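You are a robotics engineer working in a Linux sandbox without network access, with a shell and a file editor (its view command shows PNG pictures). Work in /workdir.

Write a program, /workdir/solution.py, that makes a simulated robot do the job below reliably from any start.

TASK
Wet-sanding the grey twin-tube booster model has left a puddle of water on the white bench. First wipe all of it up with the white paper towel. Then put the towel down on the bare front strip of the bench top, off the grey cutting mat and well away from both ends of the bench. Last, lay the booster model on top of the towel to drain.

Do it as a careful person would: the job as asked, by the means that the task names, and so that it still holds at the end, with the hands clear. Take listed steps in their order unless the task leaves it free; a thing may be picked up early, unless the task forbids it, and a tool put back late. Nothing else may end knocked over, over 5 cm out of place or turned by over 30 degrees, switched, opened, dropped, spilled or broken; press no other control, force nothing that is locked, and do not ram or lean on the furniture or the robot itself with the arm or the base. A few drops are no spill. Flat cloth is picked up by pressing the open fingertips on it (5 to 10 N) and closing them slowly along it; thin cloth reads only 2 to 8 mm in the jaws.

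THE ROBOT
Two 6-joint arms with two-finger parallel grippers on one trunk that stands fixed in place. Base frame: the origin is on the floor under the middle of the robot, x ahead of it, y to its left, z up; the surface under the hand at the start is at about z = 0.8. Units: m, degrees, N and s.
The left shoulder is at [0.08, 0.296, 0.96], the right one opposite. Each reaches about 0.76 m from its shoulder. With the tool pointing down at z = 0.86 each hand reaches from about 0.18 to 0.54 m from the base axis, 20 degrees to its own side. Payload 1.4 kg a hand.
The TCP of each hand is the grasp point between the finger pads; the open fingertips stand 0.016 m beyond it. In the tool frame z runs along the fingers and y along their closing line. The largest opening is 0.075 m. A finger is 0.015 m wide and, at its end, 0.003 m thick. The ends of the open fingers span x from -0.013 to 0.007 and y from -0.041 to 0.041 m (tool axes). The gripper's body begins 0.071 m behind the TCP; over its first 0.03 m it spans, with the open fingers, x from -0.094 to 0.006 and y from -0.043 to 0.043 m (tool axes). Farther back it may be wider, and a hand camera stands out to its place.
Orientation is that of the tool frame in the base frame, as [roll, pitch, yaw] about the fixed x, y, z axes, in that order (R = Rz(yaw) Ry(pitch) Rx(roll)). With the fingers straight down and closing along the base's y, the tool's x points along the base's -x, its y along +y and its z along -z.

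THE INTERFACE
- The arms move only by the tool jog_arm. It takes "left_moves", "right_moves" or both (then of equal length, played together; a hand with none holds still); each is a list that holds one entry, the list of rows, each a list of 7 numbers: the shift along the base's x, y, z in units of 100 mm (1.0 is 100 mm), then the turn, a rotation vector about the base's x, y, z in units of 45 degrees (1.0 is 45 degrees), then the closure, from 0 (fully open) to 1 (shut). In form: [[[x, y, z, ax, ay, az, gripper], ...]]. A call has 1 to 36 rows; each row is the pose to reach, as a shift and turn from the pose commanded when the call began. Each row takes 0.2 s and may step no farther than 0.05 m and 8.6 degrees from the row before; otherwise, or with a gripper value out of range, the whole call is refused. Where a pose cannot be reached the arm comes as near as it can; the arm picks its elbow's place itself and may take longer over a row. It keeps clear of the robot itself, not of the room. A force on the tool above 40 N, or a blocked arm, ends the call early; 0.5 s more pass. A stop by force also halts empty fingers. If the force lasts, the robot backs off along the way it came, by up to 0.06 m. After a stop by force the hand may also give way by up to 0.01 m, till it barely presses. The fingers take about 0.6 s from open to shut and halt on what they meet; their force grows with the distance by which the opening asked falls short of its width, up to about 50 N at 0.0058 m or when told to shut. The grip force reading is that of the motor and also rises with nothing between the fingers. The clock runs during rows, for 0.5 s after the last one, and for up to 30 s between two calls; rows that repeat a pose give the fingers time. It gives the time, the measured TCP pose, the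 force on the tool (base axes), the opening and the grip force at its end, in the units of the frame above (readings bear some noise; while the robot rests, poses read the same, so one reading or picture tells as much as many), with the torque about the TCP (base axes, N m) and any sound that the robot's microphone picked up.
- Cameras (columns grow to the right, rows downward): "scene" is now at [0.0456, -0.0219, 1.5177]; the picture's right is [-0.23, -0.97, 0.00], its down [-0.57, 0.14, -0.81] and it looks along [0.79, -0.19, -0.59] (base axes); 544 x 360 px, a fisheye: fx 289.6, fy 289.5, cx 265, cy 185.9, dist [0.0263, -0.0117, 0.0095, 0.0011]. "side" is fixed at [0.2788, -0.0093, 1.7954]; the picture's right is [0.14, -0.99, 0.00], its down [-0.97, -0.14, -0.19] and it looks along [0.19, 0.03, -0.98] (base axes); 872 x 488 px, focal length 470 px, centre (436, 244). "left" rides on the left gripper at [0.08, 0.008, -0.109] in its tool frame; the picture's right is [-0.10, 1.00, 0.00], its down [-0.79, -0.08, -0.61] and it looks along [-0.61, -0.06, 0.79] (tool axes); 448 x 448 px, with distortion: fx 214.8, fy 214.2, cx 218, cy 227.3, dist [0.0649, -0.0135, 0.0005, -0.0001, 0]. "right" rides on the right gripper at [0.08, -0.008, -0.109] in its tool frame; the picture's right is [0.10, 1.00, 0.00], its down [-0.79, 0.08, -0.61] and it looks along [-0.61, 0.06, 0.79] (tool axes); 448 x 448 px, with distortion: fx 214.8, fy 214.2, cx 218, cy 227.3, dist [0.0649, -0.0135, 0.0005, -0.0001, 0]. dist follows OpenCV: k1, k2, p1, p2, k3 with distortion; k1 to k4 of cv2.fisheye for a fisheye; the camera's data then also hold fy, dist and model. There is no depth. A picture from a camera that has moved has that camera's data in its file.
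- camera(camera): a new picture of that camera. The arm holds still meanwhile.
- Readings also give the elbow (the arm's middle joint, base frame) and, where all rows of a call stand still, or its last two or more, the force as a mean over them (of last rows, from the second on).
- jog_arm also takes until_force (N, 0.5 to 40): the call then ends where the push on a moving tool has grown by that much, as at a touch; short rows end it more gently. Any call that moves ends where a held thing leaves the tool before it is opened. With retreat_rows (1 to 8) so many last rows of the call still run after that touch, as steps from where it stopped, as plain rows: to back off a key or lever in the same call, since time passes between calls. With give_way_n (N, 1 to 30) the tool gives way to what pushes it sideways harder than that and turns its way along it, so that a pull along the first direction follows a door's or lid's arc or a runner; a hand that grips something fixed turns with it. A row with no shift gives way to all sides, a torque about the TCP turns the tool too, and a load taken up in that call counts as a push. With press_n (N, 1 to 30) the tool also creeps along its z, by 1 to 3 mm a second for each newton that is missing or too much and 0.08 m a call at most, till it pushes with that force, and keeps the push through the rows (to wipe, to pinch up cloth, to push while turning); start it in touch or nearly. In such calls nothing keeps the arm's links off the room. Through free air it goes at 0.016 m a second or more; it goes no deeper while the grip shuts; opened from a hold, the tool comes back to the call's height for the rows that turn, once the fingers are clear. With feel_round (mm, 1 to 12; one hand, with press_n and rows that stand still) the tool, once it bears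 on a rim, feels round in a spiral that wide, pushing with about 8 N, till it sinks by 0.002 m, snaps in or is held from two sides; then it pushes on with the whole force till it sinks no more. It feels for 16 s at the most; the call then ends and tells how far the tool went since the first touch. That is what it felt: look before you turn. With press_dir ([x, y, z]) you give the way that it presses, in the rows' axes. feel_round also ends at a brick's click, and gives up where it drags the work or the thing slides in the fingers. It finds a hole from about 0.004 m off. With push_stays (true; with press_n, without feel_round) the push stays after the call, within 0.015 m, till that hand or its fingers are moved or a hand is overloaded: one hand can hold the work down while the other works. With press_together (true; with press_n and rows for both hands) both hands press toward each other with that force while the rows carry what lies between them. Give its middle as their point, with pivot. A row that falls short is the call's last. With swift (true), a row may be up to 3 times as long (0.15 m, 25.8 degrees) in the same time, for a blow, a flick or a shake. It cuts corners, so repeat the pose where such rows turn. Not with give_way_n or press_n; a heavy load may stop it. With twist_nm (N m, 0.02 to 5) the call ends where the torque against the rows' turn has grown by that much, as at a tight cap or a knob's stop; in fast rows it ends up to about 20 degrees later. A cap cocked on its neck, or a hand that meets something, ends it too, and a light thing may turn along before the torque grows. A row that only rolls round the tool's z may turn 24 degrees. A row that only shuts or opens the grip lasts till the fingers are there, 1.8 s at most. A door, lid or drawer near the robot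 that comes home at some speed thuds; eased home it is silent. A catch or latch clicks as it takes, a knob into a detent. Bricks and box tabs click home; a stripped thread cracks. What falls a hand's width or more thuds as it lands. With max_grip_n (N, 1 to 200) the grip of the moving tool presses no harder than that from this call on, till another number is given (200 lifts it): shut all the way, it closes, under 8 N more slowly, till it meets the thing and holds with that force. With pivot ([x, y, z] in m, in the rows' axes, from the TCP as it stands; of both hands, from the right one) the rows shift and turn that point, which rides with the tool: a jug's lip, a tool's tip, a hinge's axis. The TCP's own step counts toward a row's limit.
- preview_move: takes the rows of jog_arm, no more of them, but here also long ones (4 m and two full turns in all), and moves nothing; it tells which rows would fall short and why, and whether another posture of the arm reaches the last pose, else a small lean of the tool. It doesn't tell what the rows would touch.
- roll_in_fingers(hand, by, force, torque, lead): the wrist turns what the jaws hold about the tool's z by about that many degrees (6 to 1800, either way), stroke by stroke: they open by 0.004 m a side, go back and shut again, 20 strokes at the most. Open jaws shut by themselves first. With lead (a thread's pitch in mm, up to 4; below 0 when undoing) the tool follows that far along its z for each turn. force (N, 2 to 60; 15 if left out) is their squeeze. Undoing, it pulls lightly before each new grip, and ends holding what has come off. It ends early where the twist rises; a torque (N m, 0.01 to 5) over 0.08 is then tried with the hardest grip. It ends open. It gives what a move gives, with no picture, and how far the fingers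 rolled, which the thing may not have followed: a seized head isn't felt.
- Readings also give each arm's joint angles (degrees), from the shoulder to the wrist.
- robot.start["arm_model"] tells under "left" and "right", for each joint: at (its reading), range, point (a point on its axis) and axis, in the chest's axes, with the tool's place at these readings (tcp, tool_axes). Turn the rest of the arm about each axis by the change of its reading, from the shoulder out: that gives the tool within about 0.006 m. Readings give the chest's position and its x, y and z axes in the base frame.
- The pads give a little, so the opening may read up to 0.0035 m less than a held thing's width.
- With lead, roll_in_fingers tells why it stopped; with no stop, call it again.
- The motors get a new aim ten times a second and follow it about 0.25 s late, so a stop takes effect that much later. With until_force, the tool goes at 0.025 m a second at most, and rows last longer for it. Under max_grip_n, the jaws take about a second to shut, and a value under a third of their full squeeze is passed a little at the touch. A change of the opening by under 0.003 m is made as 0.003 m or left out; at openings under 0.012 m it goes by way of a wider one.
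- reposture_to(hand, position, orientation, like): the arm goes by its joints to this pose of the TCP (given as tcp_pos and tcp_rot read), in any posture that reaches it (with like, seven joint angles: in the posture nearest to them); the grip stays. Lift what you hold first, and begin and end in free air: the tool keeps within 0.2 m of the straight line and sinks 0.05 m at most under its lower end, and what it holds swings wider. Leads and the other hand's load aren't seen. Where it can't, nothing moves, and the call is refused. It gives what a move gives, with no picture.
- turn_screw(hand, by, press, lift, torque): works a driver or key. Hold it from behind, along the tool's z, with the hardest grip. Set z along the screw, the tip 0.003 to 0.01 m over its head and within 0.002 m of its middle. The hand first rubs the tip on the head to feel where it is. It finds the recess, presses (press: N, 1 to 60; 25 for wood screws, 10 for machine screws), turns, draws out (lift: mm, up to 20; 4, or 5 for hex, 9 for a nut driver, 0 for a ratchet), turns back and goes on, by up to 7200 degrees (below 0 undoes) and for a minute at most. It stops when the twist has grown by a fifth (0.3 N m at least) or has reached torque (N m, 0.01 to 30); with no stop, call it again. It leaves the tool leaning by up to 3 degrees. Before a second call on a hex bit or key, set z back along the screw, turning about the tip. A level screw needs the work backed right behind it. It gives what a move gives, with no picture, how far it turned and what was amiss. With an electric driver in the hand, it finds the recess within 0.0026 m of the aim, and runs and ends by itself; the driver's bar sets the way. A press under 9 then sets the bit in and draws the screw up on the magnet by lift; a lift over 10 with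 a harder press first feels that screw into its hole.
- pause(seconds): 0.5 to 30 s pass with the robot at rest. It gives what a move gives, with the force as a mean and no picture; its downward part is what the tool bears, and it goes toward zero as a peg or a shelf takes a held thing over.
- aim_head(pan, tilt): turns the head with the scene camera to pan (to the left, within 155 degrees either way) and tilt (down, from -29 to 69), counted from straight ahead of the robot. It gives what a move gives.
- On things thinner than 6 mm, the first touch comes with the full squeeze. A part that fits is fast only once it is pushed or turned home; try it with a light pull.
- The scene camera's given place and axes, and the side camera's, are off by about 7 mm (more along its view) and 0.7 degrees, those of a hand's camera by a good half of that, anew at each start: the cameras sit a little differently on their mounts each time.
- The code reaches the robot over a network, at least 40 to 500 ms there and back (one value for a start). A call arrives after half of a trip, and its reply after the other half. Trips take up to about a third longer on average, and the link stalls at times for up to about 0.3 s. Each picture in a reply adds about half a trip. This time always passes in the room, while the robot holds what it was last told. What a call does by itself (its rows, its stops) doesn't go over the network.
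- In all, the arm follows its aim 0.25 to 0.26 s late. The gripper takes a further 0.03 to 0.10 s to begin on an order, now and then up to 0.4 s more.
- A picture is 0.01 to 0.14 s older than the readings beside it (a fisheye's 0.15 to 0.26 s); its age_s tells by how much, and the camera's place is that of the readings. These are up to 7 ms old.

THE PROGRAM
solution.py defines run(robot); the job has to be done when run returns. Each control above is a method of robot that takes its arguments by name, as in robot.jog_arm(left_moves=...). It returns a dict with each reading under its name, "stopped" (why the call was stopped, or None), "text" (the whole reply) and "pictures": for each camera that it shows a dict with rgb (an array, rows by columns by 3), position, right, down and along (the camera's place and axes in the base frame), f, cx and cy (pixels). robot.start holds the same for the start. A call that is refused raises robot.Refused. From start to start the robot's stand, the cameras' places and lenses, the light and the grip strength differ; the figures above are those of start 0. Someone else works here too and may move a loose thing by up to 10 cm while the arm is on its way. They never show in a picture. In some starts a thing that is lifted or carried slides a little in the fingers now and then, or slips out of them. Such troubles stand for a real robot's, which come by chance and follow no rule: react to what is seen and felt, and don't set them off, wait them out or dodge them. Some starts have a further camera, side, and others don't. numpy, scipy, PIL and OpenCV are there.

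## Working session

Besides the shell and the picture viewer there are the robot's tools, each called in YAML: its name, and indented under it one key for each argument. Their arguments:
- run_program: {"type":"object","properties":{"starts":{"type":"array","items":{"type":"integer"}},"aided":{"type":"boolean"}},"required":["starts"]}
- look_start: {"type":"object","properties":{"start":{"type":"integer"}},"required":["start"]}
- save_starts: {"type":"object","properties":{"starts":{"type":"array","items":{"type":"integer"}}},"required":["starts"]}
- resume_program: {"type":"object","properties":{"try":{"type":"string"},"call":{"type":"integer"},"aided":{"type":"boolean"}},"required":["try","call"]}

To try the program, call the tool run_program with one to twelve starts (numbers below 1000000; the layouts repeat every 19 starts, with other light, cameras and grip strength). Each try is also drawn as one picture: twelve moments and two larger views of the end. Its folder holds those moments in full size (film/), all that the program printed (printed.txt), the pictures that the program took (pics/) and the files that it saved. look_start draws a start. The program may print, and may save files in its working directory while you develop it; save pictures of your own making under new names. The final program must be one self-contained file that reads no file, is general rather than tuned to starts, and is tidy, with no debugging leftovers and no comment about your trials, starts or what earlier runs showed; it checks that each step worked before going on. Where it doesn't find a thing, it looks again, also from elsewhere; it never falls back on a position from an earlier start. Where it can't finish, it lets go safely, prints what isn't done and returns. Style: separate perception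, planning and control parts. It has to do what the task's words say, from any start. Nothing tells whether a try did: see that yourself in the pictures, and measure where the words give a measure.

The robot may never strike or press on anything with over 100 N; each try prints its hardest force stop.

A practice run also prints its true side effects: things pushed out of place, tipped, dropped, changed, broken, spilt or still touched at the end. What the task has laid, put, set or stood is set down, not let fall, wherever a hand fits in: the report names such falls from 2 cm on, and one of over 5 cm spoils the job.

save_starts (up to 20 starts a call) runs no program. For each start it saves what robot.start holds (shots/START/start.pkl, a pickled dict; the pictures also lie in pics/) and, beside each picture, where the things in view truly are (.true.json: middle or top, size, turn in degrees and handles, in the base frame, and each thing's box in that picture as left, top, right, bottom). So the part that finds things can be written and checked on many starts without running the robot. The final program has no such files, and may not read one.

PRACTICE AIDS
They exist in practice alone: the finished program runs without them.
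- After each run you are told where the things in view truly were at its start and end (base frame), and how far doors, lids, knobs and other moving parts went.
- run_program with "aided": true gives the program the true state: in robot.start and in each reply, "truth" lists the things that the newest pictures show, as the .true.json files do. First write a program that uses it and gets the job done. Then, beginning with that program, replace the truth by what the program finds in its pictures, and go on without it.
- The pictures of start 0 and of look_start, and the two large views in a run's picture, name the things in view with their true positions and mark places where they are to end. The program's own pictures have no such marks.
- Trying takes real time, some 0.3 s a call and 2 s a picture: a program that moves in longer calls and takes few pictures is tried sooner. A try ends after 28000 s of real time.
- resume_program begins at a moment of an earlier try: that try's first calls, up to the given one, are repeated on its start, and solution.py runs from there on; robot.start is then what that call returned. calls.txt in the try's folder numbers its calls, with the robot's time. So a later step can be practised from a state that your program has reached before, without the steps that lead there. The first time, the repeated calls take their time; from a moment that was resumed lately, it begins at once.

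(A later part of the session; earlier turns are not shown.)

run_program:
  starts: [100,101,102,103,104,105]

```text
start 100: the program ran to its end; ended at 447 s after 246 calls; force stops 0; side effects: none; picture: runs/044_start100/film.png
truly, at the start (base frame, m): paper towel middle [0.61, -0.11, 0.802], its own corners [[0.475, -0.196, 0.803], [0.754, -0.179, 0.803], [0.745, -0.024, 0.802], [0.466, -0.041, 0.803]], 100% lying open; bench front top [0.345, 0.0, 0.8], turned -90.0 degrees; twin booster model middle [0.603, 0.096, 0.818], turned -126.0 degrees; unpainted model wing middle [0.55, 0.425, 0.802], turned -95.0 degrees; black clamp handle middle [0.625, 0.355, 0.807], turned to -0.0 degrees (shut 0.0, open 40.0); spring clamp middle [0.637, 0.367, 0.807], turned -52.0 degrees; flat sandpaper middle [0.656, 0.351, 0.8], its own corners [[0.629, 0.366, 0.8], [0.651, 0.321, 0.8], [0.682, 0.336, 0.8], [0.66, 0.381, 0.8]], 100% lying open; stirring stick middle [0.515, 0.52, 0.801], turned -87.0 degrees; curled sandpaper middle [0.66, 0.073, 0.804], its own corners [[0.66, 0.102, 0.802], [0.634, 0.062, 0.802], [0.661, 0.044, 0.802], [0.687, 0.085, 0.802]], 100% lying open; display base middle [0.58, -0.275, 0.81], turned -90.0 degrees; cutting mat middle [0.672, 0.051, 0.801], turned -90.0 degrees
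truly, at the end (base frame, m): paper towel middle [0.37, -0.095, 0.805], its own corners [[0.35, -0.164, 0.8], [0.337, -0.029, 0.8], [0.349, 0.017, 0.8], [0.314, -0.203, 0.805]], 32% lying open; bench front top [0.345, 0.0, 0.8], turned -90.0 degrees; twin booster model middle [0.603, 0.096, 0.818], turned -126.0 degrees; stirring stick middle [0.515, 0.52, 0.801], turned -87.0 degrees; unpainted model wing middle [0.55, 0.425, 0.802], turned -95.0 degrees; vice screw bar middle [0.195, -0.79, 0.846], turned to 0.0 degrees (shut 0.0, open 200.0); booth fan switch middle [0.604, -0.486, 0.831], turned to -13.0 degrees (shut -13.0, open 13.0); coarse sanding stick middle [0.575, 0.57, 0.804], turned -93.0 degrees; round brush middle [0.601, -0.394, 0.804], turned 4.0 degrees; fine brush middle [0.61, -0.427, 0.804], turned 7.0 degrees; wide brush middle [0.593, -0.367, 0.804], turned 1.0 degrees; display base middle [0.58, -0.275, 0.81], turned -90.0 degrees; paint shaker cord middle [0.466, 0.754, 0.807]; black clamp handle middle [0.625, 0.355, 0.807], turned to -0.0 degrees (shut 0.0, open 40.0); paint shaker plug middle [0.35, 0.853, 0.88], turned 0.0 degrees; spring clamp middle [0.637, 0.367, 0.807], turned -52.0 degrees
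truly, parts that move: black clamp handle turns from 0 (shut) to 40 (open) degrees: -0 at the start, -0 to -0 on the way, -0 at the end; vice jaw slides from 0 (shut) to 80 (open) mm: 0 at the start, 0 to 0 on the way, 0 at the end; vice screw bar turns from 0 (shut) to 200 (open) degrees: 0 at the start, 0 to 0 on the way, 0 at the end; booth fan switch turns from -13 (shut) to 13 (open) degrees: -13 at the start, -13 to -13 on the way, -13 at the end; shaker switch turns from -13 (shut) to 13 (open) degrees: -13 at the start, -13 to -13 on the way, -13 at the end; booth light switch turns from -13 (shut) to 13 (open) degrees: -13 at the start, -13 to -13 on the way, -13 at the end
fault sheet 6 left
Stopped: the towel could not be kept in both hands until the bench was dry
Not done: wiping up the water; putting the towel down on the front strip; laying the booster on the towel
{'pinch': 15, 'pinch_up': 13, 'level_fingers': 13, 'take_second_corner': 14} cuts 0 real 1457

start 101: the program ran to its end; ended at 431 s after 280 calls; force stops 0; side effects: none; picture: runs/044_start101/film.png
truly, at the start (base frame, m): paper towel middle [0.61, -0.06, 0.802], its own corners [[0.475, -0.146, 0.803], [0.754, -0.129, 0.803], [0.745, 0.026, 0.802], [0.466, 0.009, 0.803]], 100% lying open; bench front top [0.345, 0.05, 0.8], turned -90.0 degrees; twin booster model middle [0.603, 0.146, 0.818], turned -126.0 degrees; unpainted model wing middle [0.55, 0.475, 0.802], turned -95.0 degrees; black clamp handle middle [0.625, 0.405, 0.807], turned to -0.0 degrees (shut 0.0, open 40.0); spring clamp middle [0.637, 0.417, 0.807], turned -52.0 degrees; curled sandpaper middle [0.66, 0.123, 0.804], its own corners [[0.66, 0.152, 0.802], [0.634, 0.112, 0.802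], [0.661, 0.094, 0.802], [0.687, 0.135, 0.802]], 100% lying open; flat sandpaper middle [0.656, 0.401, 0.8], its own corners [[0.629, 0.416, 0.8], [0.651, 0.371, 0.8], [0.682, 0.386, 0.8], [0.66, 0.431, 0.8]], 100% lying open; display base middle [0.58, -0.225, 0.81], turned -90.0 degrees; cutting mat middle [0.672, 0.101, 0.801], turned -90.0 degrees; stirring stick middle [0.515, 0.57, 0.801], turned -87.0 degrees; primer jar lid middle [0.778, 0.286, 0.853], turned -73.0 degrees
truly, at the end (base frame, m): paper towel middle [0.316, 0.117, 0.801], its own corners [[0.321, 0.04, 0.8], [0.358, 0.208, 0.8], [0.265, 0.226, 0.8], [0.327, 0.033, 0.8]], 24% lying open; bench front top [0.345, 0.05, 0.8], turned -90.0 degrees; twin booster model middle [0.338, 0.155, 0.817], turned -92.0 degrees; vice jaw middle [0.282, -0.74, 0.85], slid to 0.0 (shut 0.0, open 0.08); vice screw bar middle [0.195, -0.74, 0.846], turned to 0.0 degrees (shut 0.0, open 200.0); stirring stick middle [0.515, 0.57, 0.801], turned -87.0 degrees; unpainted model wing middle [0.55, 0.475, 0.802], turned -95.0 degrees; booth light switch middle [0.604, -0.464, 0.831], turned to -13.0 degrees (shut -13.0, open 13.0); booth fan switch middle [0.604, -0.436, 0.831], turned to -13.0 degrees (shut -13.0, open 13.0); fine brush middle [0.61, -0.377, 0.804], turned 7.0 degrees; round brush middle [0.601, -0.344, 0.804], turned 4.0 degrees; wide brush middle [0.593, -0.317, 0.804], turned 1.0 degrees; coarse sanding stick middle [0.575, 0.62, 0.804], turned -93.0 degrees; black clamp handle middle [0.625, 0.405, 0.807], turned to -0.0 degrees (shut 0.0, open 40.0); display base middle [0.58, -0.225, 0.81], turned -90.0 degrees; spring clamp middle [0.637, 0.417, 0.807], turned -52.0 degrees
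truly, parts that move: black clamp handle turns from 0 (shut) to 40 (open) degrees: -0 at the start, -0 to -0 on the way, -0 at the end; vice jaw slides from 0 (shut) to 80 (open) mm: 0 at the start, 0 to 0 on the way, 0 at the end; vice screw bar turns from 0 (shut) to 200 (open) degrees: 0 at the start, 0 to 0 on the way, 0 at the end; booth fan switch turns from -13 (shut) to 13 (open) degrees: -13 at the start, -13 to -13 on the way, -13 at the end; booth light switch turns from -13 (shut) to 13 (open) degrees: -13 at the start, -13 to -13 on the way, -13 at the end; shaker switch turns from -13 (shut) to 13 (open) degrees: -13 at the start, -13 to -13 on the way, -13 at the end
fault sheet 4 right
Done.
{'pinch': 13, 'pinch_up': 11, 'level_fingers': 11, 'take_second_corner': 12, 'wipe': 2} cuts 7 real 1850

start 102: the program ran to its end; ended at 203 s after 97 calls; force stops 0; side effects: none; picture: runs/044_start102/film.png
truly, at the start (base frame, m): paper towel middle [0.61, -0.16, 0.802], its own corners [[0.475, -0.246, 0.803], [0.754, -0.229, 0.803], [0.745, -0.074, 0.802], [0.466, -0.091, 0.803]], 100% lying open; bench front top [0.345, -0.05, 0.8], turned -90.0 degrees; twin booster model middle [0.603, 0.046, 0.818], turned -126.0 degrees; display base middle [0.58, -0.325, 0.81], turned -90.0 degrees; unpainted model wing middle [0.55, 0.375, 0.802], turned -95.0 degrees; black clamp handle middle [0.625, 0.305, 0.807], turned to -0.0 degrees (shut 0.0, open 40.0); curled sandpaper middle [0.66, 0.023, 0.804], its own corners [[0.66, 0.052, 0.802], [0.634, 0.012, 0.802], [0.661, -0.006, 0.802], [0.687, 0.035, 0.802]], 100% lying open; spring clamp middle [0.637, 0.317, 0.807], turned -52.0 degrees; cutting mat middle [0.672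, 0.001, 0.801], turned -90.0 degrees; stirring stick middle [0.515, 0.47, 0.801], turned -87.0 degrees; flat sandpaper middle [0.656, 0.301, 0.8], its own corners [[0.629, 0.316, 0.8], [0.651, 0.271, 0.8], [0.682, 0.286, 0.8], [0.66, 0.331, 0.8]], 100% lying open
truly, at the end (base frame, m): paper towel middle [0.361, 0.005, 0.801], its own corners [[0.421, -0.091, 0.817], [0.412, 0.094, 0.8], [0.311, 0.12, 0.8], [0.354, -0.101, 0.8]], 37% lying open; bench front top [0.345, -0.05, 0.8], turned -90.0 degrees; twin booster model middle [0.365, 0.011, 0.818], turned -89.0 degrees; stirring stick middle [0.515, 0.47, 0.801], turned -87.0 degrees; unpainted model wing middle [0.55, 0.375, 0.802], turned -95.0 degrees; paint shaker plug middle [0.35, 0.803, 0.88], turned 0.0 degrees; paint shaker cord middle [0.466, 0.704, 0.807]; coarse sanding stick middle [0.575, 0.52, 0.804], turned -93.0 degrees; wide brush middle [0.593, -0.417, 0.804], turned 1.0 degrees; shaker switch middle [0.598, 0.566, 0.832], turned to -13.0 degrees (shut -13.0, open 13.0); round brush middle [0.601, -0.444, 0.804], turned 4.0 degrees; display base middle [0.58, -0.325, 0.81], turned -90.0 degrees; booth fan switch middle [0.604, -0.536, 0.831], turned to -13.0 degrees (shut -13.0, open 13.0); fine brush middle [0.61, -0.477, 0.804], turned 7.0 degrees; booth light switch middle [0.604, -0.564, 0.831], turned to -13.0 degrees (shut -13.0, open 13.0); vice jaw middle [0.282, -0.84, 0.85], slid to 0.0 (shut 0.0, open 0.08)
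truly, parts that move: black clamp handle turns from 0 (shut) to 40 (open) degrees: -0 at the start, -0 to -0 on the way, -0 at the end; shaker switch turns from -13 (shut) to 13 (open) degrees: -13 at the start, -13 to -13 on the way, -13 at the end; booth fan switch turns from -13 (shut) to 13 (open) degrees: -13 at the start, -13 to -13 on the way, -13 at the end; booth light switch turns from -13 (shut) to 13 (open) degrees: -13 at the start, -13 to -13 on the way, -13 at the end; vice jaw slides from 0 (shut) to 80 (open) mm: 0 at the start, 0 to 0 on the way, 0 at the end; vice screw bar turns from 0 (shut) to 200 (open) degrees: 0 at the start, 0 to 0 on the way, 0 at the end
fault tow 2
Done.
{'take_first_corner': 2, 'pinch': 3, 'pinch_up': 3, 'level_fingers': 3} cuts 4 real 612

start 103: the program ran to its end; ended at 140 s after 73 calls; force stops 0; side effects: none; picture: runs/044_start103/film.png
truly, at the start (base frame, m): paper towel middle [0.61, -0.11, 0.802], its own corners [[0.475, -0.196, 0.803], [0.754, -0.179, 0.803], [0.745, -0.024, 0.802], [0.466, -0.041, 0.803]], 100% lying open; bench front top [0.345, 0.0, 0.8], turned -90.0 degrees; twin booster model middle [0.603, 0.097, 0.818], turned -126.0 degrees; display base middle [0.58, -0.275, 0.81], turned -90.0 degrees; curled sandpaper middle [0.66, 0.073, 0.804], its own corners [[0.66, 0.102, 0.802], [0.634, 0.062, 0.802], [0.661, 0.045, 0.802], [0.687, 0.085, 0.802]], 100% lying open; unpainted model wing middle [0.55, 0.425, 0.802], turned -95.0 degrees; cutting mat middle [0.672, 0.051, 0.801], turned -90.0 degrees; black clamp handle middle [0.625, 0.355, 0.807], turned to -0.0 degrees (shut 0.0, open 40.0)
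truly, at the end (base frame, m): paper towel middle [0.476, 0.03, 0.808], its own corners [[0.451, -0.035, 0.8], [0.492, 0.102, 0.801], [0.48, 0.112, 0.824], [0.441, -0.005, 0.815]], 23% lying open; bench front top [0.345, 0.0, 0.8], turned -90.0 degrees; twin booster model middle [0.603, 0.097, 0.818], turned -126.0 degrees; stirring stick middle [0.515, 0.52, 0.801], turned -87.0 degrees; unpainted model wing middle [0.55, 0.425, 0.802], turned -95.0 degrees; vice jaw middle [0.282, -0.79, 0.85], slid to 0.0 (shut 0.0, open 0.08); vice screw bar middle [0.195, -0.79, 0.846], turned to 0.0 degrees (shut 0.0, open 200.0); coarse sanding stick middle [0.575, 0.57, 0.804], turned -93.0 degrees; round brush middle [0.601, -0.394, 0.804], turned 4.0 degrees; fine brush middle [0.61, -0.427, 0.804], turned 7.0 degrees; wide brush middle [0.593, -0.366, 0.804], turned 1.0 degrees; display base middle [0.58, -0.275, 0.81], turned -90.0 degrees; shaker switch middle [0.598, 0.616, 0.832], turned to -13.0 degrees (shut -13.0, open 13.0); paint shaker cord middle [0.466, 0.754, 0.807]; paint shaker plug middle [0.35, 0.853, 0.88], turned 0.0 degrees; black clamp handle middle [0.625, 0.355, 0.807], turned to -0.0 degrees (shut 0.0, open 40.0)
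truly, parts that move: black clamp handle turns from 0 (shut) to 40 (open) degrees: -0 at the start, -0 to -0 on the way, -0 at the end; vice jaw slides from 0 (shut) to 80 (open) mm: 0 at the start, 0 to 0 on the way, 0 at the end; vice screw bar turns from 0 (shut) to 200 (open) degrees: 0 at the start, 0 to 0 on the way, 0 at the end; booth fan switch turns from -13 (shut) to 13 (open) degrees: -13 at the start, -13 to -13 on the way, -13 at the end; booth light switch turns from -13 (shut) to 13 (open) degrees: -13 at the start, -13 to -13 on the way, -13 at the end; shaker switch turns from -13 (shut) to 13 (open) degrees: -13 at the start, -13 to -13 on the way, -13 at the end
fault sheet 6 left right
Stopped: the towel was not found
Not done: wiping up the water; putting the towel down on the front strip; laying the booster on the towel
{'take_first_corner': 2} cuts 0 real 341

start 104: the program ran to its end; ended at 204 s after 108 calls; force stops 0; side effects: none; picture: runs/044_start104/film.png
truly, at the start (base frame, m): paper towel middle [0.61, -0.06, 0.802], its own corners [[0.475, -0.146, 0.803], [0.754, -0.129, 0.803], [0.745, 0.026, 0.802], [0.466, 0.009, 0.803]], 100% lying open; bench front top [0.345, 0.05, 0.8], turned -90.0 degrees; twin booster model middle [0.603, 0.146, 0.818], turned -126.0 degrees; display base middle [0.58, -0.225, 0.81], turned -90.0 degrees; curled sandpaper middle [0.66, 0.123, 0.804], its own corners [[0.66, 0.152, 0.802], [0.634, 0.112, 0.802], [0.661, 0.094, 0.802], [0.687, 0.135, 0.802]], 100% lying open; cutting mat middle [0.672, 0.101, 0.801], turned -90.0 degrees
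truly, at the end (base frame, m): paper towel middle [0.303, 0.128, 0.801], its own corners [[0.361, -0.004, 0.8], [0.348, 0.257, 0.814], [0.258, 0.259, 0.8], [0.258, 0.011, 0.811]], 52% lying open; bench front top [0.345, 0.05, 0.8], turned -90.0 degrees; twin booster model middle [0.316, 0.125, 0.817], turned -87.0 degrees; vice jaw middle [0.282, -0.74, 0.85], slid to 0.0 (shut 0.0, open 0.08); stirring stick middle [0.515, 0.57, 0.801], turned -87.0 degrees; unpainted model wing middle [0.55, 0.475, 0.802], turned -95.0 degrees; booth fan switch middle [0.604, -0.436, 0.831], turned to -13.0 degrees (shut -13.0, open 13.0); booth light switch middle [0.604, -0.464, 0.831], turned to -13.0 degrees (shut -13.0, open 13.0); fine brush middle [0.61, -0.377, 0.804], turned 7.0 degrees; round brush middle [0.601, -0.344, 0.804], turned 4.0 degrees; wide brush middle [0.593, -0.317, 0.804], turned 1.0 degrees; coarse sanding stick middle [0.575, 0.62, 0.804], turned -93.0 degrees; black clamp handle middle [0.625, 0.405, 0.807], turned to -0.0 degrees (shut 0.0, open 40.0); display base middle [0.58, -0.225, 0.81], turned -90.0 degrees; spring clamp middle [0.637, 0.417, 0.807], turned -52.0 degrees
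truly, parts that move: vice jaw slides from 0 (shut) to 80 (open) mm: 0 at the start, 0 to 0 on the way, 0 at the end; vice screw bar turns from 0 (shut) to 200 (open) degrees: 0 at the start, 0 to 0 on the way, 0 at the end; booth fan switch turns from -13 (shut) to 13 (open) degrees: -13 at the start, -13 to -13 on the way, -13 at the end; booth light switch turns from -13 (shut) to 13 (open) degrees: -13 at the start, -13 to -13 on the way, -13 at the end; black clamp handle turns from 0 (shut) to 40 (open) degrees: -0 at the start, -0 to -0 on the way, -0 at the end; shaker switch turns from -13 (shut) to 13 (open) degrees: -13 at the start, -13 to -13 on the way, -13 at the end
fault fake -0.05 0.07 -0.04 -0.055
Done.
{'take_first_corner': 2, 'pinch': 3, 'pinch_up': 3, 'level_fingers': 3, 'grasp': 2, 'set_down': 2, 'release': 2} cuts 3 real 684

start 105: the program ran to its end; ended at 226 s after 98 calls; force stops 0; side effects: none; picture: runs/044_start105/film.png
truly, at the start (base frame, m): paper towel middle [0.61, -0.16, 0.802], its own corners [[0.475, -0.246, 0.803], [0.754, -0.229, 0.803], [0.745, -0.074, 0.802], [0.466, -0.091, 0.803]], 100% lying open; bench front top [0.345, -0.05, 0.8], turned -90.0 degrees; twin booster model middle [0.603, 0.046, 0.818], turned -126.0 degrees; display base middle [0.58, -0.325, 0.81], turned -90.0 degrees; curled sandpaper middle [0.66, 0.023, 0.804], its own corners [[0.66, 0.052, 0.802], [0.634, 0.012, 0.802], [0.661, -0.006, 0.802], [0.687, 0.035, 0.802]], 100% lying open; cutting mat middle [0.672, 0.001, 0.801], turned -90.0 degrees; wide brush middle [0.593, -0.417, 0.804], turned 1.0 degrees
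truly, at the end (base frame, m): paper towel middle [0.304, 0.018, 0.801], its own corners [[0.342, -0.116, 0.807], [0.363, 0.146, 0.801], [0.256, 0.137, 0.8], [0.266, -0.111, 0.806]], 51% lying open; bench front top [0.345, -0.05, 0.8], turned -90.0 degrees; twin booster model middle [0.301, 0.009, 0.817], turned -94.0 degrees; stirring stick middle [0.515, 0.47, 0.801], turned -87.0 degrees; unpainted model wing middle [0.55, 0.375, 0.802], turned -95.0 degrees; paint shaker plug middle [0.35, 0.803, 0.88], turned 0.0 degrees; paint shaker cord middle [0.466, 0.704, 0.807]; coarse sanding stick middle [0.575, 0.52, 0.804], turned -93.0 degrees; wide brush middle [0.593, -0.417, 0.804], turned 1.0 degrees; display base middle [0.58, -0.325, 0.81], turned -90.0 degrees; round brush middle [0.601, -0.444, 0.804], turned 4.0 degrees; booth fan switch middle [0.604, -0.536, 0.831], turned to -13.0 degrees (shut -13.0, open 13.0); fine brush middle [0.61, -0.477, 0.804], turned 7.0 degrees; vice jaw middle [0.282, -0.84, 0.85], slid to 0.0 (shut 0.0, open 0.08); vice screw bar middle [0.195, -0.84, 0.846], turned to 0.0 degrees (shut 0.0, open 200.0); black clamp handle middle [0.625, 0.305, 0.807], turned to -0.0 degrees (shut 0.0, open 40.0)
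truly, parts that move: booth fan switch turns from -13 (shut) to 13 (open) degrees: -13 at the start, -13 to -13 on the way, -13 at the end; vice jaw slides from 0 (shut) to 80 (open) mm: 0 at the start, 0 to 0 on the way, 0 at the end; vice screw bar turns from 0 (shut) to 200 (open) degrees: 0 at the start, 0 to 0 on the way, 0 at the end; black clamp handle turns from 0 (shut) to 40 (open) degrees: -0 at the start, -0 to -0 on the way, -0 at the end; shaker switch turns from -13 (shut) to 13 (open) degrees: -13 at the start, -13 to -13 on the way, -13 at the end; booth light switch turns from -13 (shut) to 13 (open) degrees: -13 at the start, -13 to -13 on the way, -13 at the end
fault fake 0.03 -0.04 -0.065 0.045
Done.
{'grasp': 2, 'release': 2} cuts 0 real 724
```

```bash
cd /workdir; for s in 100 103 102; do echo == $s; cut -c1-170 runs/044_start$s/notes.txt | head -90; done
```

```text
== 100
7 8.0 get_ready find_strip scene [ 0.196  0.499 -0.894  0.834]
7 8.0 get_ready ->  None
7 8.0 get_ready mounts {'left': array([-1.,  3., -1.]), 'right': array([-2., -1., -1.])}
9 8.0 take_first_corner find_flat_towel scene (0.607,-0.103) a4 s0.807 [0.28  0.155]
9 8.0 take_first_corner find_flat_towel side (0.613,-0.108) a3 s0.908 [0.28  0.155]
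12 15.9 pinch find_corner hand (0.467,-0.037) a0 s1.01 []
14 18.4 pinch find_corner hand (0.467,-0.038) a1 s0.954 []
14 18.4 pinch find_corner scene (0.463,-0.033) a1 s0.825 []
14 18.4 pinch find_corner side (0.467,-0.041) a4 s0.987 []
17 26.0 level_fingers -> right None
19 30.6 pinch_up -> right True
19 30.6 pinch -> right (0.467,-0.038) a1 s0.954 []
20 38.0 take_first_corner ->  None
20 38.0 find_puddle find_strip scene [ 0.199  0.505 -0.9    0.828]
20 38.0 find_puddle find_water scene (0.367,0.127) a0 s0.00295 [0.058 0.074]
20 38.0 find_puddle find_water side (0.372,0.132) a0 s0.00313 [0.06  0.076]
20 38.0 find_puddle ->  None
22 38.0 take_second_corner find_corner scene (0.311,-0.066) a-88 s1.01 []
22 38.0 take_second_corner find_corner side (0.310,-0.063) a-86 s0.951 []
25 43.9 pinch find_corner hand (0.311,-0.072) a-89 s1.01 []
27 46.3 pinch find_corner hand (0.310,-0.073) a-90 s1.01 []
27 46.3 pinch find_corner scene (0.307,-0.061) a-88 s1.01 []
27 46.3 pinch find_corner side (0.311,-0.066) a-86 s0.945 []
29 52.3 level_fingers -> left None
31 57.1 pinch_up -> left True
31 57.1 pinch -> left (0.310,-0.073) a-90 s1.01 []
31 57.1 take_second_corner -> right None
38 85.7 wipe FAULT left
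43 100.1 recover_towel ->  None
45 100.1 take_second_corner find_corner scene (0.281,0.126) a-79 s0.426 []
45 100.1 take_second_corner find_corner side None
48 105.9 pinch find_corner hand None
48 105.9 pinch -> left None
49 110.2 take_second_corner -> right None
51 110.2 take_second_corner find_corner scene None
51 110.2 take_second_corner find_corner side (0.292,0.130) a-72 s0.393 []
54 115.7 pinch find_corner hand None
54 115.7 pinch -> left None
55 119.7 take_second_corner -> right None
57 119.7 take_second_corner find_corner scene (0.349,0.066) a-67 s0.54 []
57 119.7 take_second_corner find_corner side (0.359,0.067) a-67 s0.53 []
60 124.9 pinch find_corner hand (0.352,0.060) a-58 s0.571 []
62 127.3 pinch find_corner hand (0.353,0.064) a-61 s0.544 []
62 127.3 pinch find_corner scene (0.346,0.076) a-65 s0.549 []
62 127.3 pinch find_corner side (0.355,0.061) a-53 s0.623 []
68 139.1 level_fingers -> left None
70 143.6 pinch_up -> left False
70 143.6 pinch -> left None
72 147.9 take_second_corner -> right None
74 147.9 take_second_corner find_corner scene (0.354,0.064) a-67 s0.541 []
74 147.9 take_second_corner find_corner side None
77 153.4 pinch find_corner hand (0.353,0.060) a-58 s0.559 []
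79 155.8 pinch find_corner hand (0.366,0.048) a-35 s0.585 []
79 155.8 pinch find_corner scene (0.344,0.042) a-39 s0.536 []
79 155.8 pinch find_corner side (0.356,0.061) a-55 s0.527 []
85 167.8 level_fingers -> left None
87 172.2 pinch_up -> left False
87 172.2 pinch -> left None
89 176.7 take_second_corner -> right None
91 176.7 take_second_corner find_corner scene None
91 176.7 take_second_corner find_corner side None
91 176.7 take_second_corner find_laid_towel scene (0.403,-0.054) a106 s0.00728 [0.144 0.056]
91 176.7 take_second_corner find_laid_towel side (0.400,-0.075) a118 s0.00604 [0.128 0.05 ]
94 182.8 pinch find_corner hand (0.356,0.061) a-67 s0.402 []
96 185.6 pinch find_corner hand (0.352,0.059) a-62 s0.625 []
96 185.6 pinch find_corner scene (0.341,0.059) a-54 s0.534 []
96 185.6 pinch find_corner side (0.363,0.058) a-41 s0.556 []
107 204.2 level_fingers -> left None
109 208.8 pinch_up -> left False
109 208.8 pinch -> left None
111 213.4 take_second_corner -> right None
113 213.4 take_second_corner find_corner scene None
113 213.4 take_second_corner find_corner side (0.351,0.072) a-68 s0.433 []
116 218.7 pinch find_corner hand (0.354,0.063) a-64 s0.527 []
118 221.2 pinch find_corner hand (0.349,0.055) a-56 s0.638 []
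118 221.2 pinch find_corner scene (0.346,0.042) a-35 s0.556 []
118 221.2 pinch find_corner side (0.352,0.038) a-38 s0.643 []
122 230.1 level_fingers -> left None
124 234.7 pinch_up -> left False
124 234.7 pinch -> left None
126 239.2 take_second_corner -> right None
128 239.2 take_second_corner find_corner scene (0.360,0.086) a-71 s0.469 []
128 239.2 take_second_corner find_corner side None
131 244.6 pinch find_corner hand (0.352,0.059) a-58 s0.556 []
133 246.9 pinch find_corner hand (0.365,0.046) a-35 s0.591 []
133 246.9 pinch find_corner scene (0.342,0.043) a-39 s0.636 []
133 246.9 pinch find_corner side (0.354,0.040) a-37 s0.64 []
137 255.8 level_fingers -> left None
139 260.3 pinch_up -> left False
139 260.3 pinch -> left None
== 103
7 6.6 get_ready find_strip scene [ 0.205  0.511 -0.924  0.816]
7 6.6 get_ready ->  None
7 6.6 get_ready mounts {'left': array([5., 0., 4.]), 'right': array([1., 2., 1.])}
9 6.6 take_first_corner find_flat_towel scene (0.611,-0.111) a3 s0.756 [0.28  0.155]
9 6.6 take_first_corner find_flat_towel side (0.615,-0.113) a3 s0.903 [0.28  0.155]
12 13.0 pinch find_corner hand (0.469,-0.024) a3 s0.975 []
14 15.0 pinch find_corner hand (0.467,-0.028) a3 s0.971 []
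14 15.0 pinch find_corner scene (0.471,-0.040) a0 s0.621 []
14 15.0 pinch find_corner side (0.471,-0.048) a5 s0.99 []
17 21.4 level_fingers -> right None
19 25.7 pinch_up -> right True
19 25.7 pinch -> right (0.467,-0.028) a3 s0.971 []
20 32.7 take_first_corner ->  None
20 32.7 find_puddle find_strip scene [ 0.202  0.505 -0.912  0.825]
20 32.7 find_puddle find_water scene (0.370,0.138) a0 s0.00259 [0.058 0.068]
20 32.7 find_puddle find_water side (0.373,0.141) a0 s0.00281 [0.06  0.074]
20 32.7 find_puddle ->  None
22 32.7 take_second_corner find_corner scene (0.295,-0.073) a-79 s0.919 []
22 32.7 take_second_corner find_corner side (0.300,-0.071) a-78 s1.02 []
25 37.7 pinch find_corner hand (0.287,-0.085) a-76 s1.01 []
27 39.8 pinch find_corner hand (0.288,-0.086) a-76 s1 []
27 39.8 pinch find_corner scene (0.298,-0.085) a-78 s0.92 []
27 39.8 pinch find_corner side (0.304,-0.090) a-78 s1.02 []
32 48.6 level_fingers -> left None
34 52.9 pinch_up -> left True
34 52.9 pinch -> left (0.288,-0.086) a-76 s1 []
34 52.9 take_second_corner -> right None
41 80.0 wipe FAULT left
44 85.2 wipe FAULT right
48 93.7 recover_towel ->  None
50 93.7 take_first_corner find_laid_towel scene (0.468,0.019) a84 s0.00488 [0.12  0.047]
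50 93.7 take_first_corner find_laid_towel side (0.465,0.046) a100 s0.00619 [0.146 0.044]
52 97.1 take_first_corner find_laid_towel hand (0.472,-0.006) a63 s0.00167 [0.066 0.031]
55 103.8 take_first_corner find_laid_towel hand (0.471,0.125) a94 s0.00258 [0.07  0.038]
58 107.6 take_first_corner find_flat_towel scene (0.705,-0.272) a-1 s0.385 [0.28  0.155]
58 107.6 take_first_corner find_flat_towel side (0.419,-0.180) a-90 s0.377 [0.28  0.155]
60 112.3 take_first_corner find_flat_towel hand (0.731,-0.248) a0 s0.363 [0.28  0.155]
63 119.3 take_first_corner find_flat_towel hand (0.427,-0.184) a-87 s0.299 [0.28  0.155]
66 123.6 take_first_corner find_flat_towel scene (0.707,-0.272) a-1 s0.371 [0.28  0.155]
66 123.6 take_first_corner find_flat_towel side (0.417,-0.178) a-90 s0.387 [0.28  0.155]
68 128.0 take_first_corner find_flat_towel hand (0.420,0.252) a-86 s0.337 [0.28  0.155]
71 134.9 take_first_corner find_flat_towel hand (0.440,0.288) a86 s0.278 [0.28  0.155]
== 102
7 7.0 get_ready find_strip scene [ 0.205  0.52  -0.885  0.816]
7 7.0 get_ready ->  None
7 7.0 get_ready mounts {'left': array([2., 2., 2.]), 'right': array([-0.,  2., -0.])}
9 7.0 take_first_corner find_flat_towel scene (0.621,-0.171) a4 s0.73 [0.28  0.155]
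9 7.0 take_first_corner find_flat_towel side (0.606,-0.156) a3 s0.915 [0.28  0.155]
12 13.7 pinch find_corner hand (0.467,-0.091) a5 s0.968 []
14 15.8 pinch find_corner hand (0.467,-0.090) a5 s0.962 []
14 15.8 pinch find_corner scene (0.478,-0.101) a3 s0.871 []
14 15.8 pinch find_corner side (0.461,-0.087) a3 s1.02 []
17 22.5 level_fingers -> right None
19 28.4 pinch_up -> right True
19 28.4 pinch -> right (0.467,-0.090) a5 s0.962 []
20 32.5 take_first_corner FAULT right
25 41.0 take_first_corner ->  None
27 41.0 take_first_corner find_laid_towel scene (0.347,-0.162) a30 s0.0385 [0.261 0.147]
27 41.0 take_first_corner find_laid_towel side (0.347,-0.163) a29 s0.0381 [0.259 0.145]
30 45.0 pinch find_corner hand (0.243,-0.143) a39 s0.933 []
32 47.2 pinch find_corner hand (0.241,-0.148) a44 s0.903 []
32 47.2 pinch find_corner scene (0.237,-0.175) a47 s0.938 []
32 47.2 pinch find_corner side (0.226,-0.158) a46 s0.953 []
34 52.7 level_fingers -> right None
36 58.0 pinch_up -> right True
36 58.0 pinch -> right (0.241,-0.148) a44 s0.903 []
37 62.7 take_first_corner ->  None
37 62.7 find_puddle find_strip scene [ 0.208  0.523 -0.855  0.843]
37 62.7 find_puddle find_water scene (0.380,0.098) a0 s0.00258 [0.058 0.072]
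37 62.7 find_puddle find_water side (0.381,0.093) a0 s0.00267 [0.06  0.074]
37 62.7 find_puddle ->  None
39 62.7 take_second_corner find_corner scene (0.324,-0.112) a-102 s0.963 []
39 62.7 take_second_corner find_corner side (0.322,-0.115) a-102 s1 []
43 68.8 pinch find_corner hand (0.315,-0.141) a-104 s1.03 []
45 70.9 pinch find_corner hand (0.311,-0.142) a-103 s1.03 []
45 70.9 pinch find_corner scene (0.321,-0.139) a-103 s0.964 []
45 70.9 pinch find_corner side (0.307,-0.124) a-103 s1 []
49 78.9 level_fingers -> left None
51 84.6 pinch_up -> left True
51 84.6 pinch -> left (0.311,-0.142) a-103 s1.03 []
51 84.6 take_second_corner -> right None
52 87.5 wipe CUT None ['left hand out of reach, approached as far as the arm can: row 10 (row 10: joint 4 at its end (1 is at the shoulder); short by 0.014 m and 3.0 degr
53 89.4 wipe CUT None ['right hand out of reach, approached as far as the arm can: row 5 (row 5: the arm would meet the other arm; short by 0.014 m and 0.0 degrees)']
54 91.9 wipe CUT None ['right hand out of reach, approached as far as the arm can: row 8 (row 8: the arm would meet the other arm; short by 0.003 m and 0.0 degrees)']
65 138.3 wipe find_drops hand 0.0
66 138.3 wipe find_drops hand 0.00079
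68 148.5 wipe CUT None ['left hand out of reach, approached as far as the arm can: row 17 (row 17: the arm would meet the other arm; short by 0.003 m and 0.0 degrees)']
69 152.4 wipe ->  None
74 159.6 put_towel_down find_laid_towel scene (0.368,-0.005) a95 s0.0132 [0.219 0.071]
74 159.6 put_towel_down find_laid_towel side (0.368,-0.000) a94 s0.0133 [0.223 0.068]
74 159.6 put_towel_down find_water scene None
74 159.6 put_towel_down find_water side (0.497,-0.029) a0 s2.21e-05 [0.004 0.008]
74 159.6 put_towel_down ->  True
74 159.6 put_towel_down shifts {'scene': array([-10.,  -3.,   0.]), 'side': array([  4., -17.,   0.])} towel (0.368,-0.000) a94 s0.0133 [0.223 0.068]
79 166.8 move_booster find_booster scene (0.621,0.040) a56 s0.894 [0.222 0.074]
79 166.8 move_booster find_booster side (0.603,0.034) a54 s0.945 [0.222 0.074]
79 166.8 move_booster find_moved_towel scene None
79 166.8 move_booster find_moved_towel side None
82 173.7 grasp find_booster hand (0.610,0.029) a55 s0.989 [0.222 0.074]
84 176.2 grasp find_booster hand (0.601,0.022) a54 s0.99 [0.222 0.074]
86 179.8 grasp find_booster hand (0.599,0.018) a51 s0.988 [0.222 0.074]
86 179.8 grasp miss -0.0029 0.0058
88 184.9 grasp ->  (0.608,0.030) a51 s0 []
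92 194.3 set_down ->  True
95 201.7 release ->  None
97 201.7 move_booster find_booster scene (0.367,0.001) a-89 s0.961 [0.222 0.074]
97 201.7 move_booster find_booster side (0.367,-0.000) a-90 s0.936 [0.222 0.074]
97 201.7 move_booster find_moved_towel scene None
97 201.7 move_booster find_moved_towel side None
97 201.7 move_booster ->  None
```

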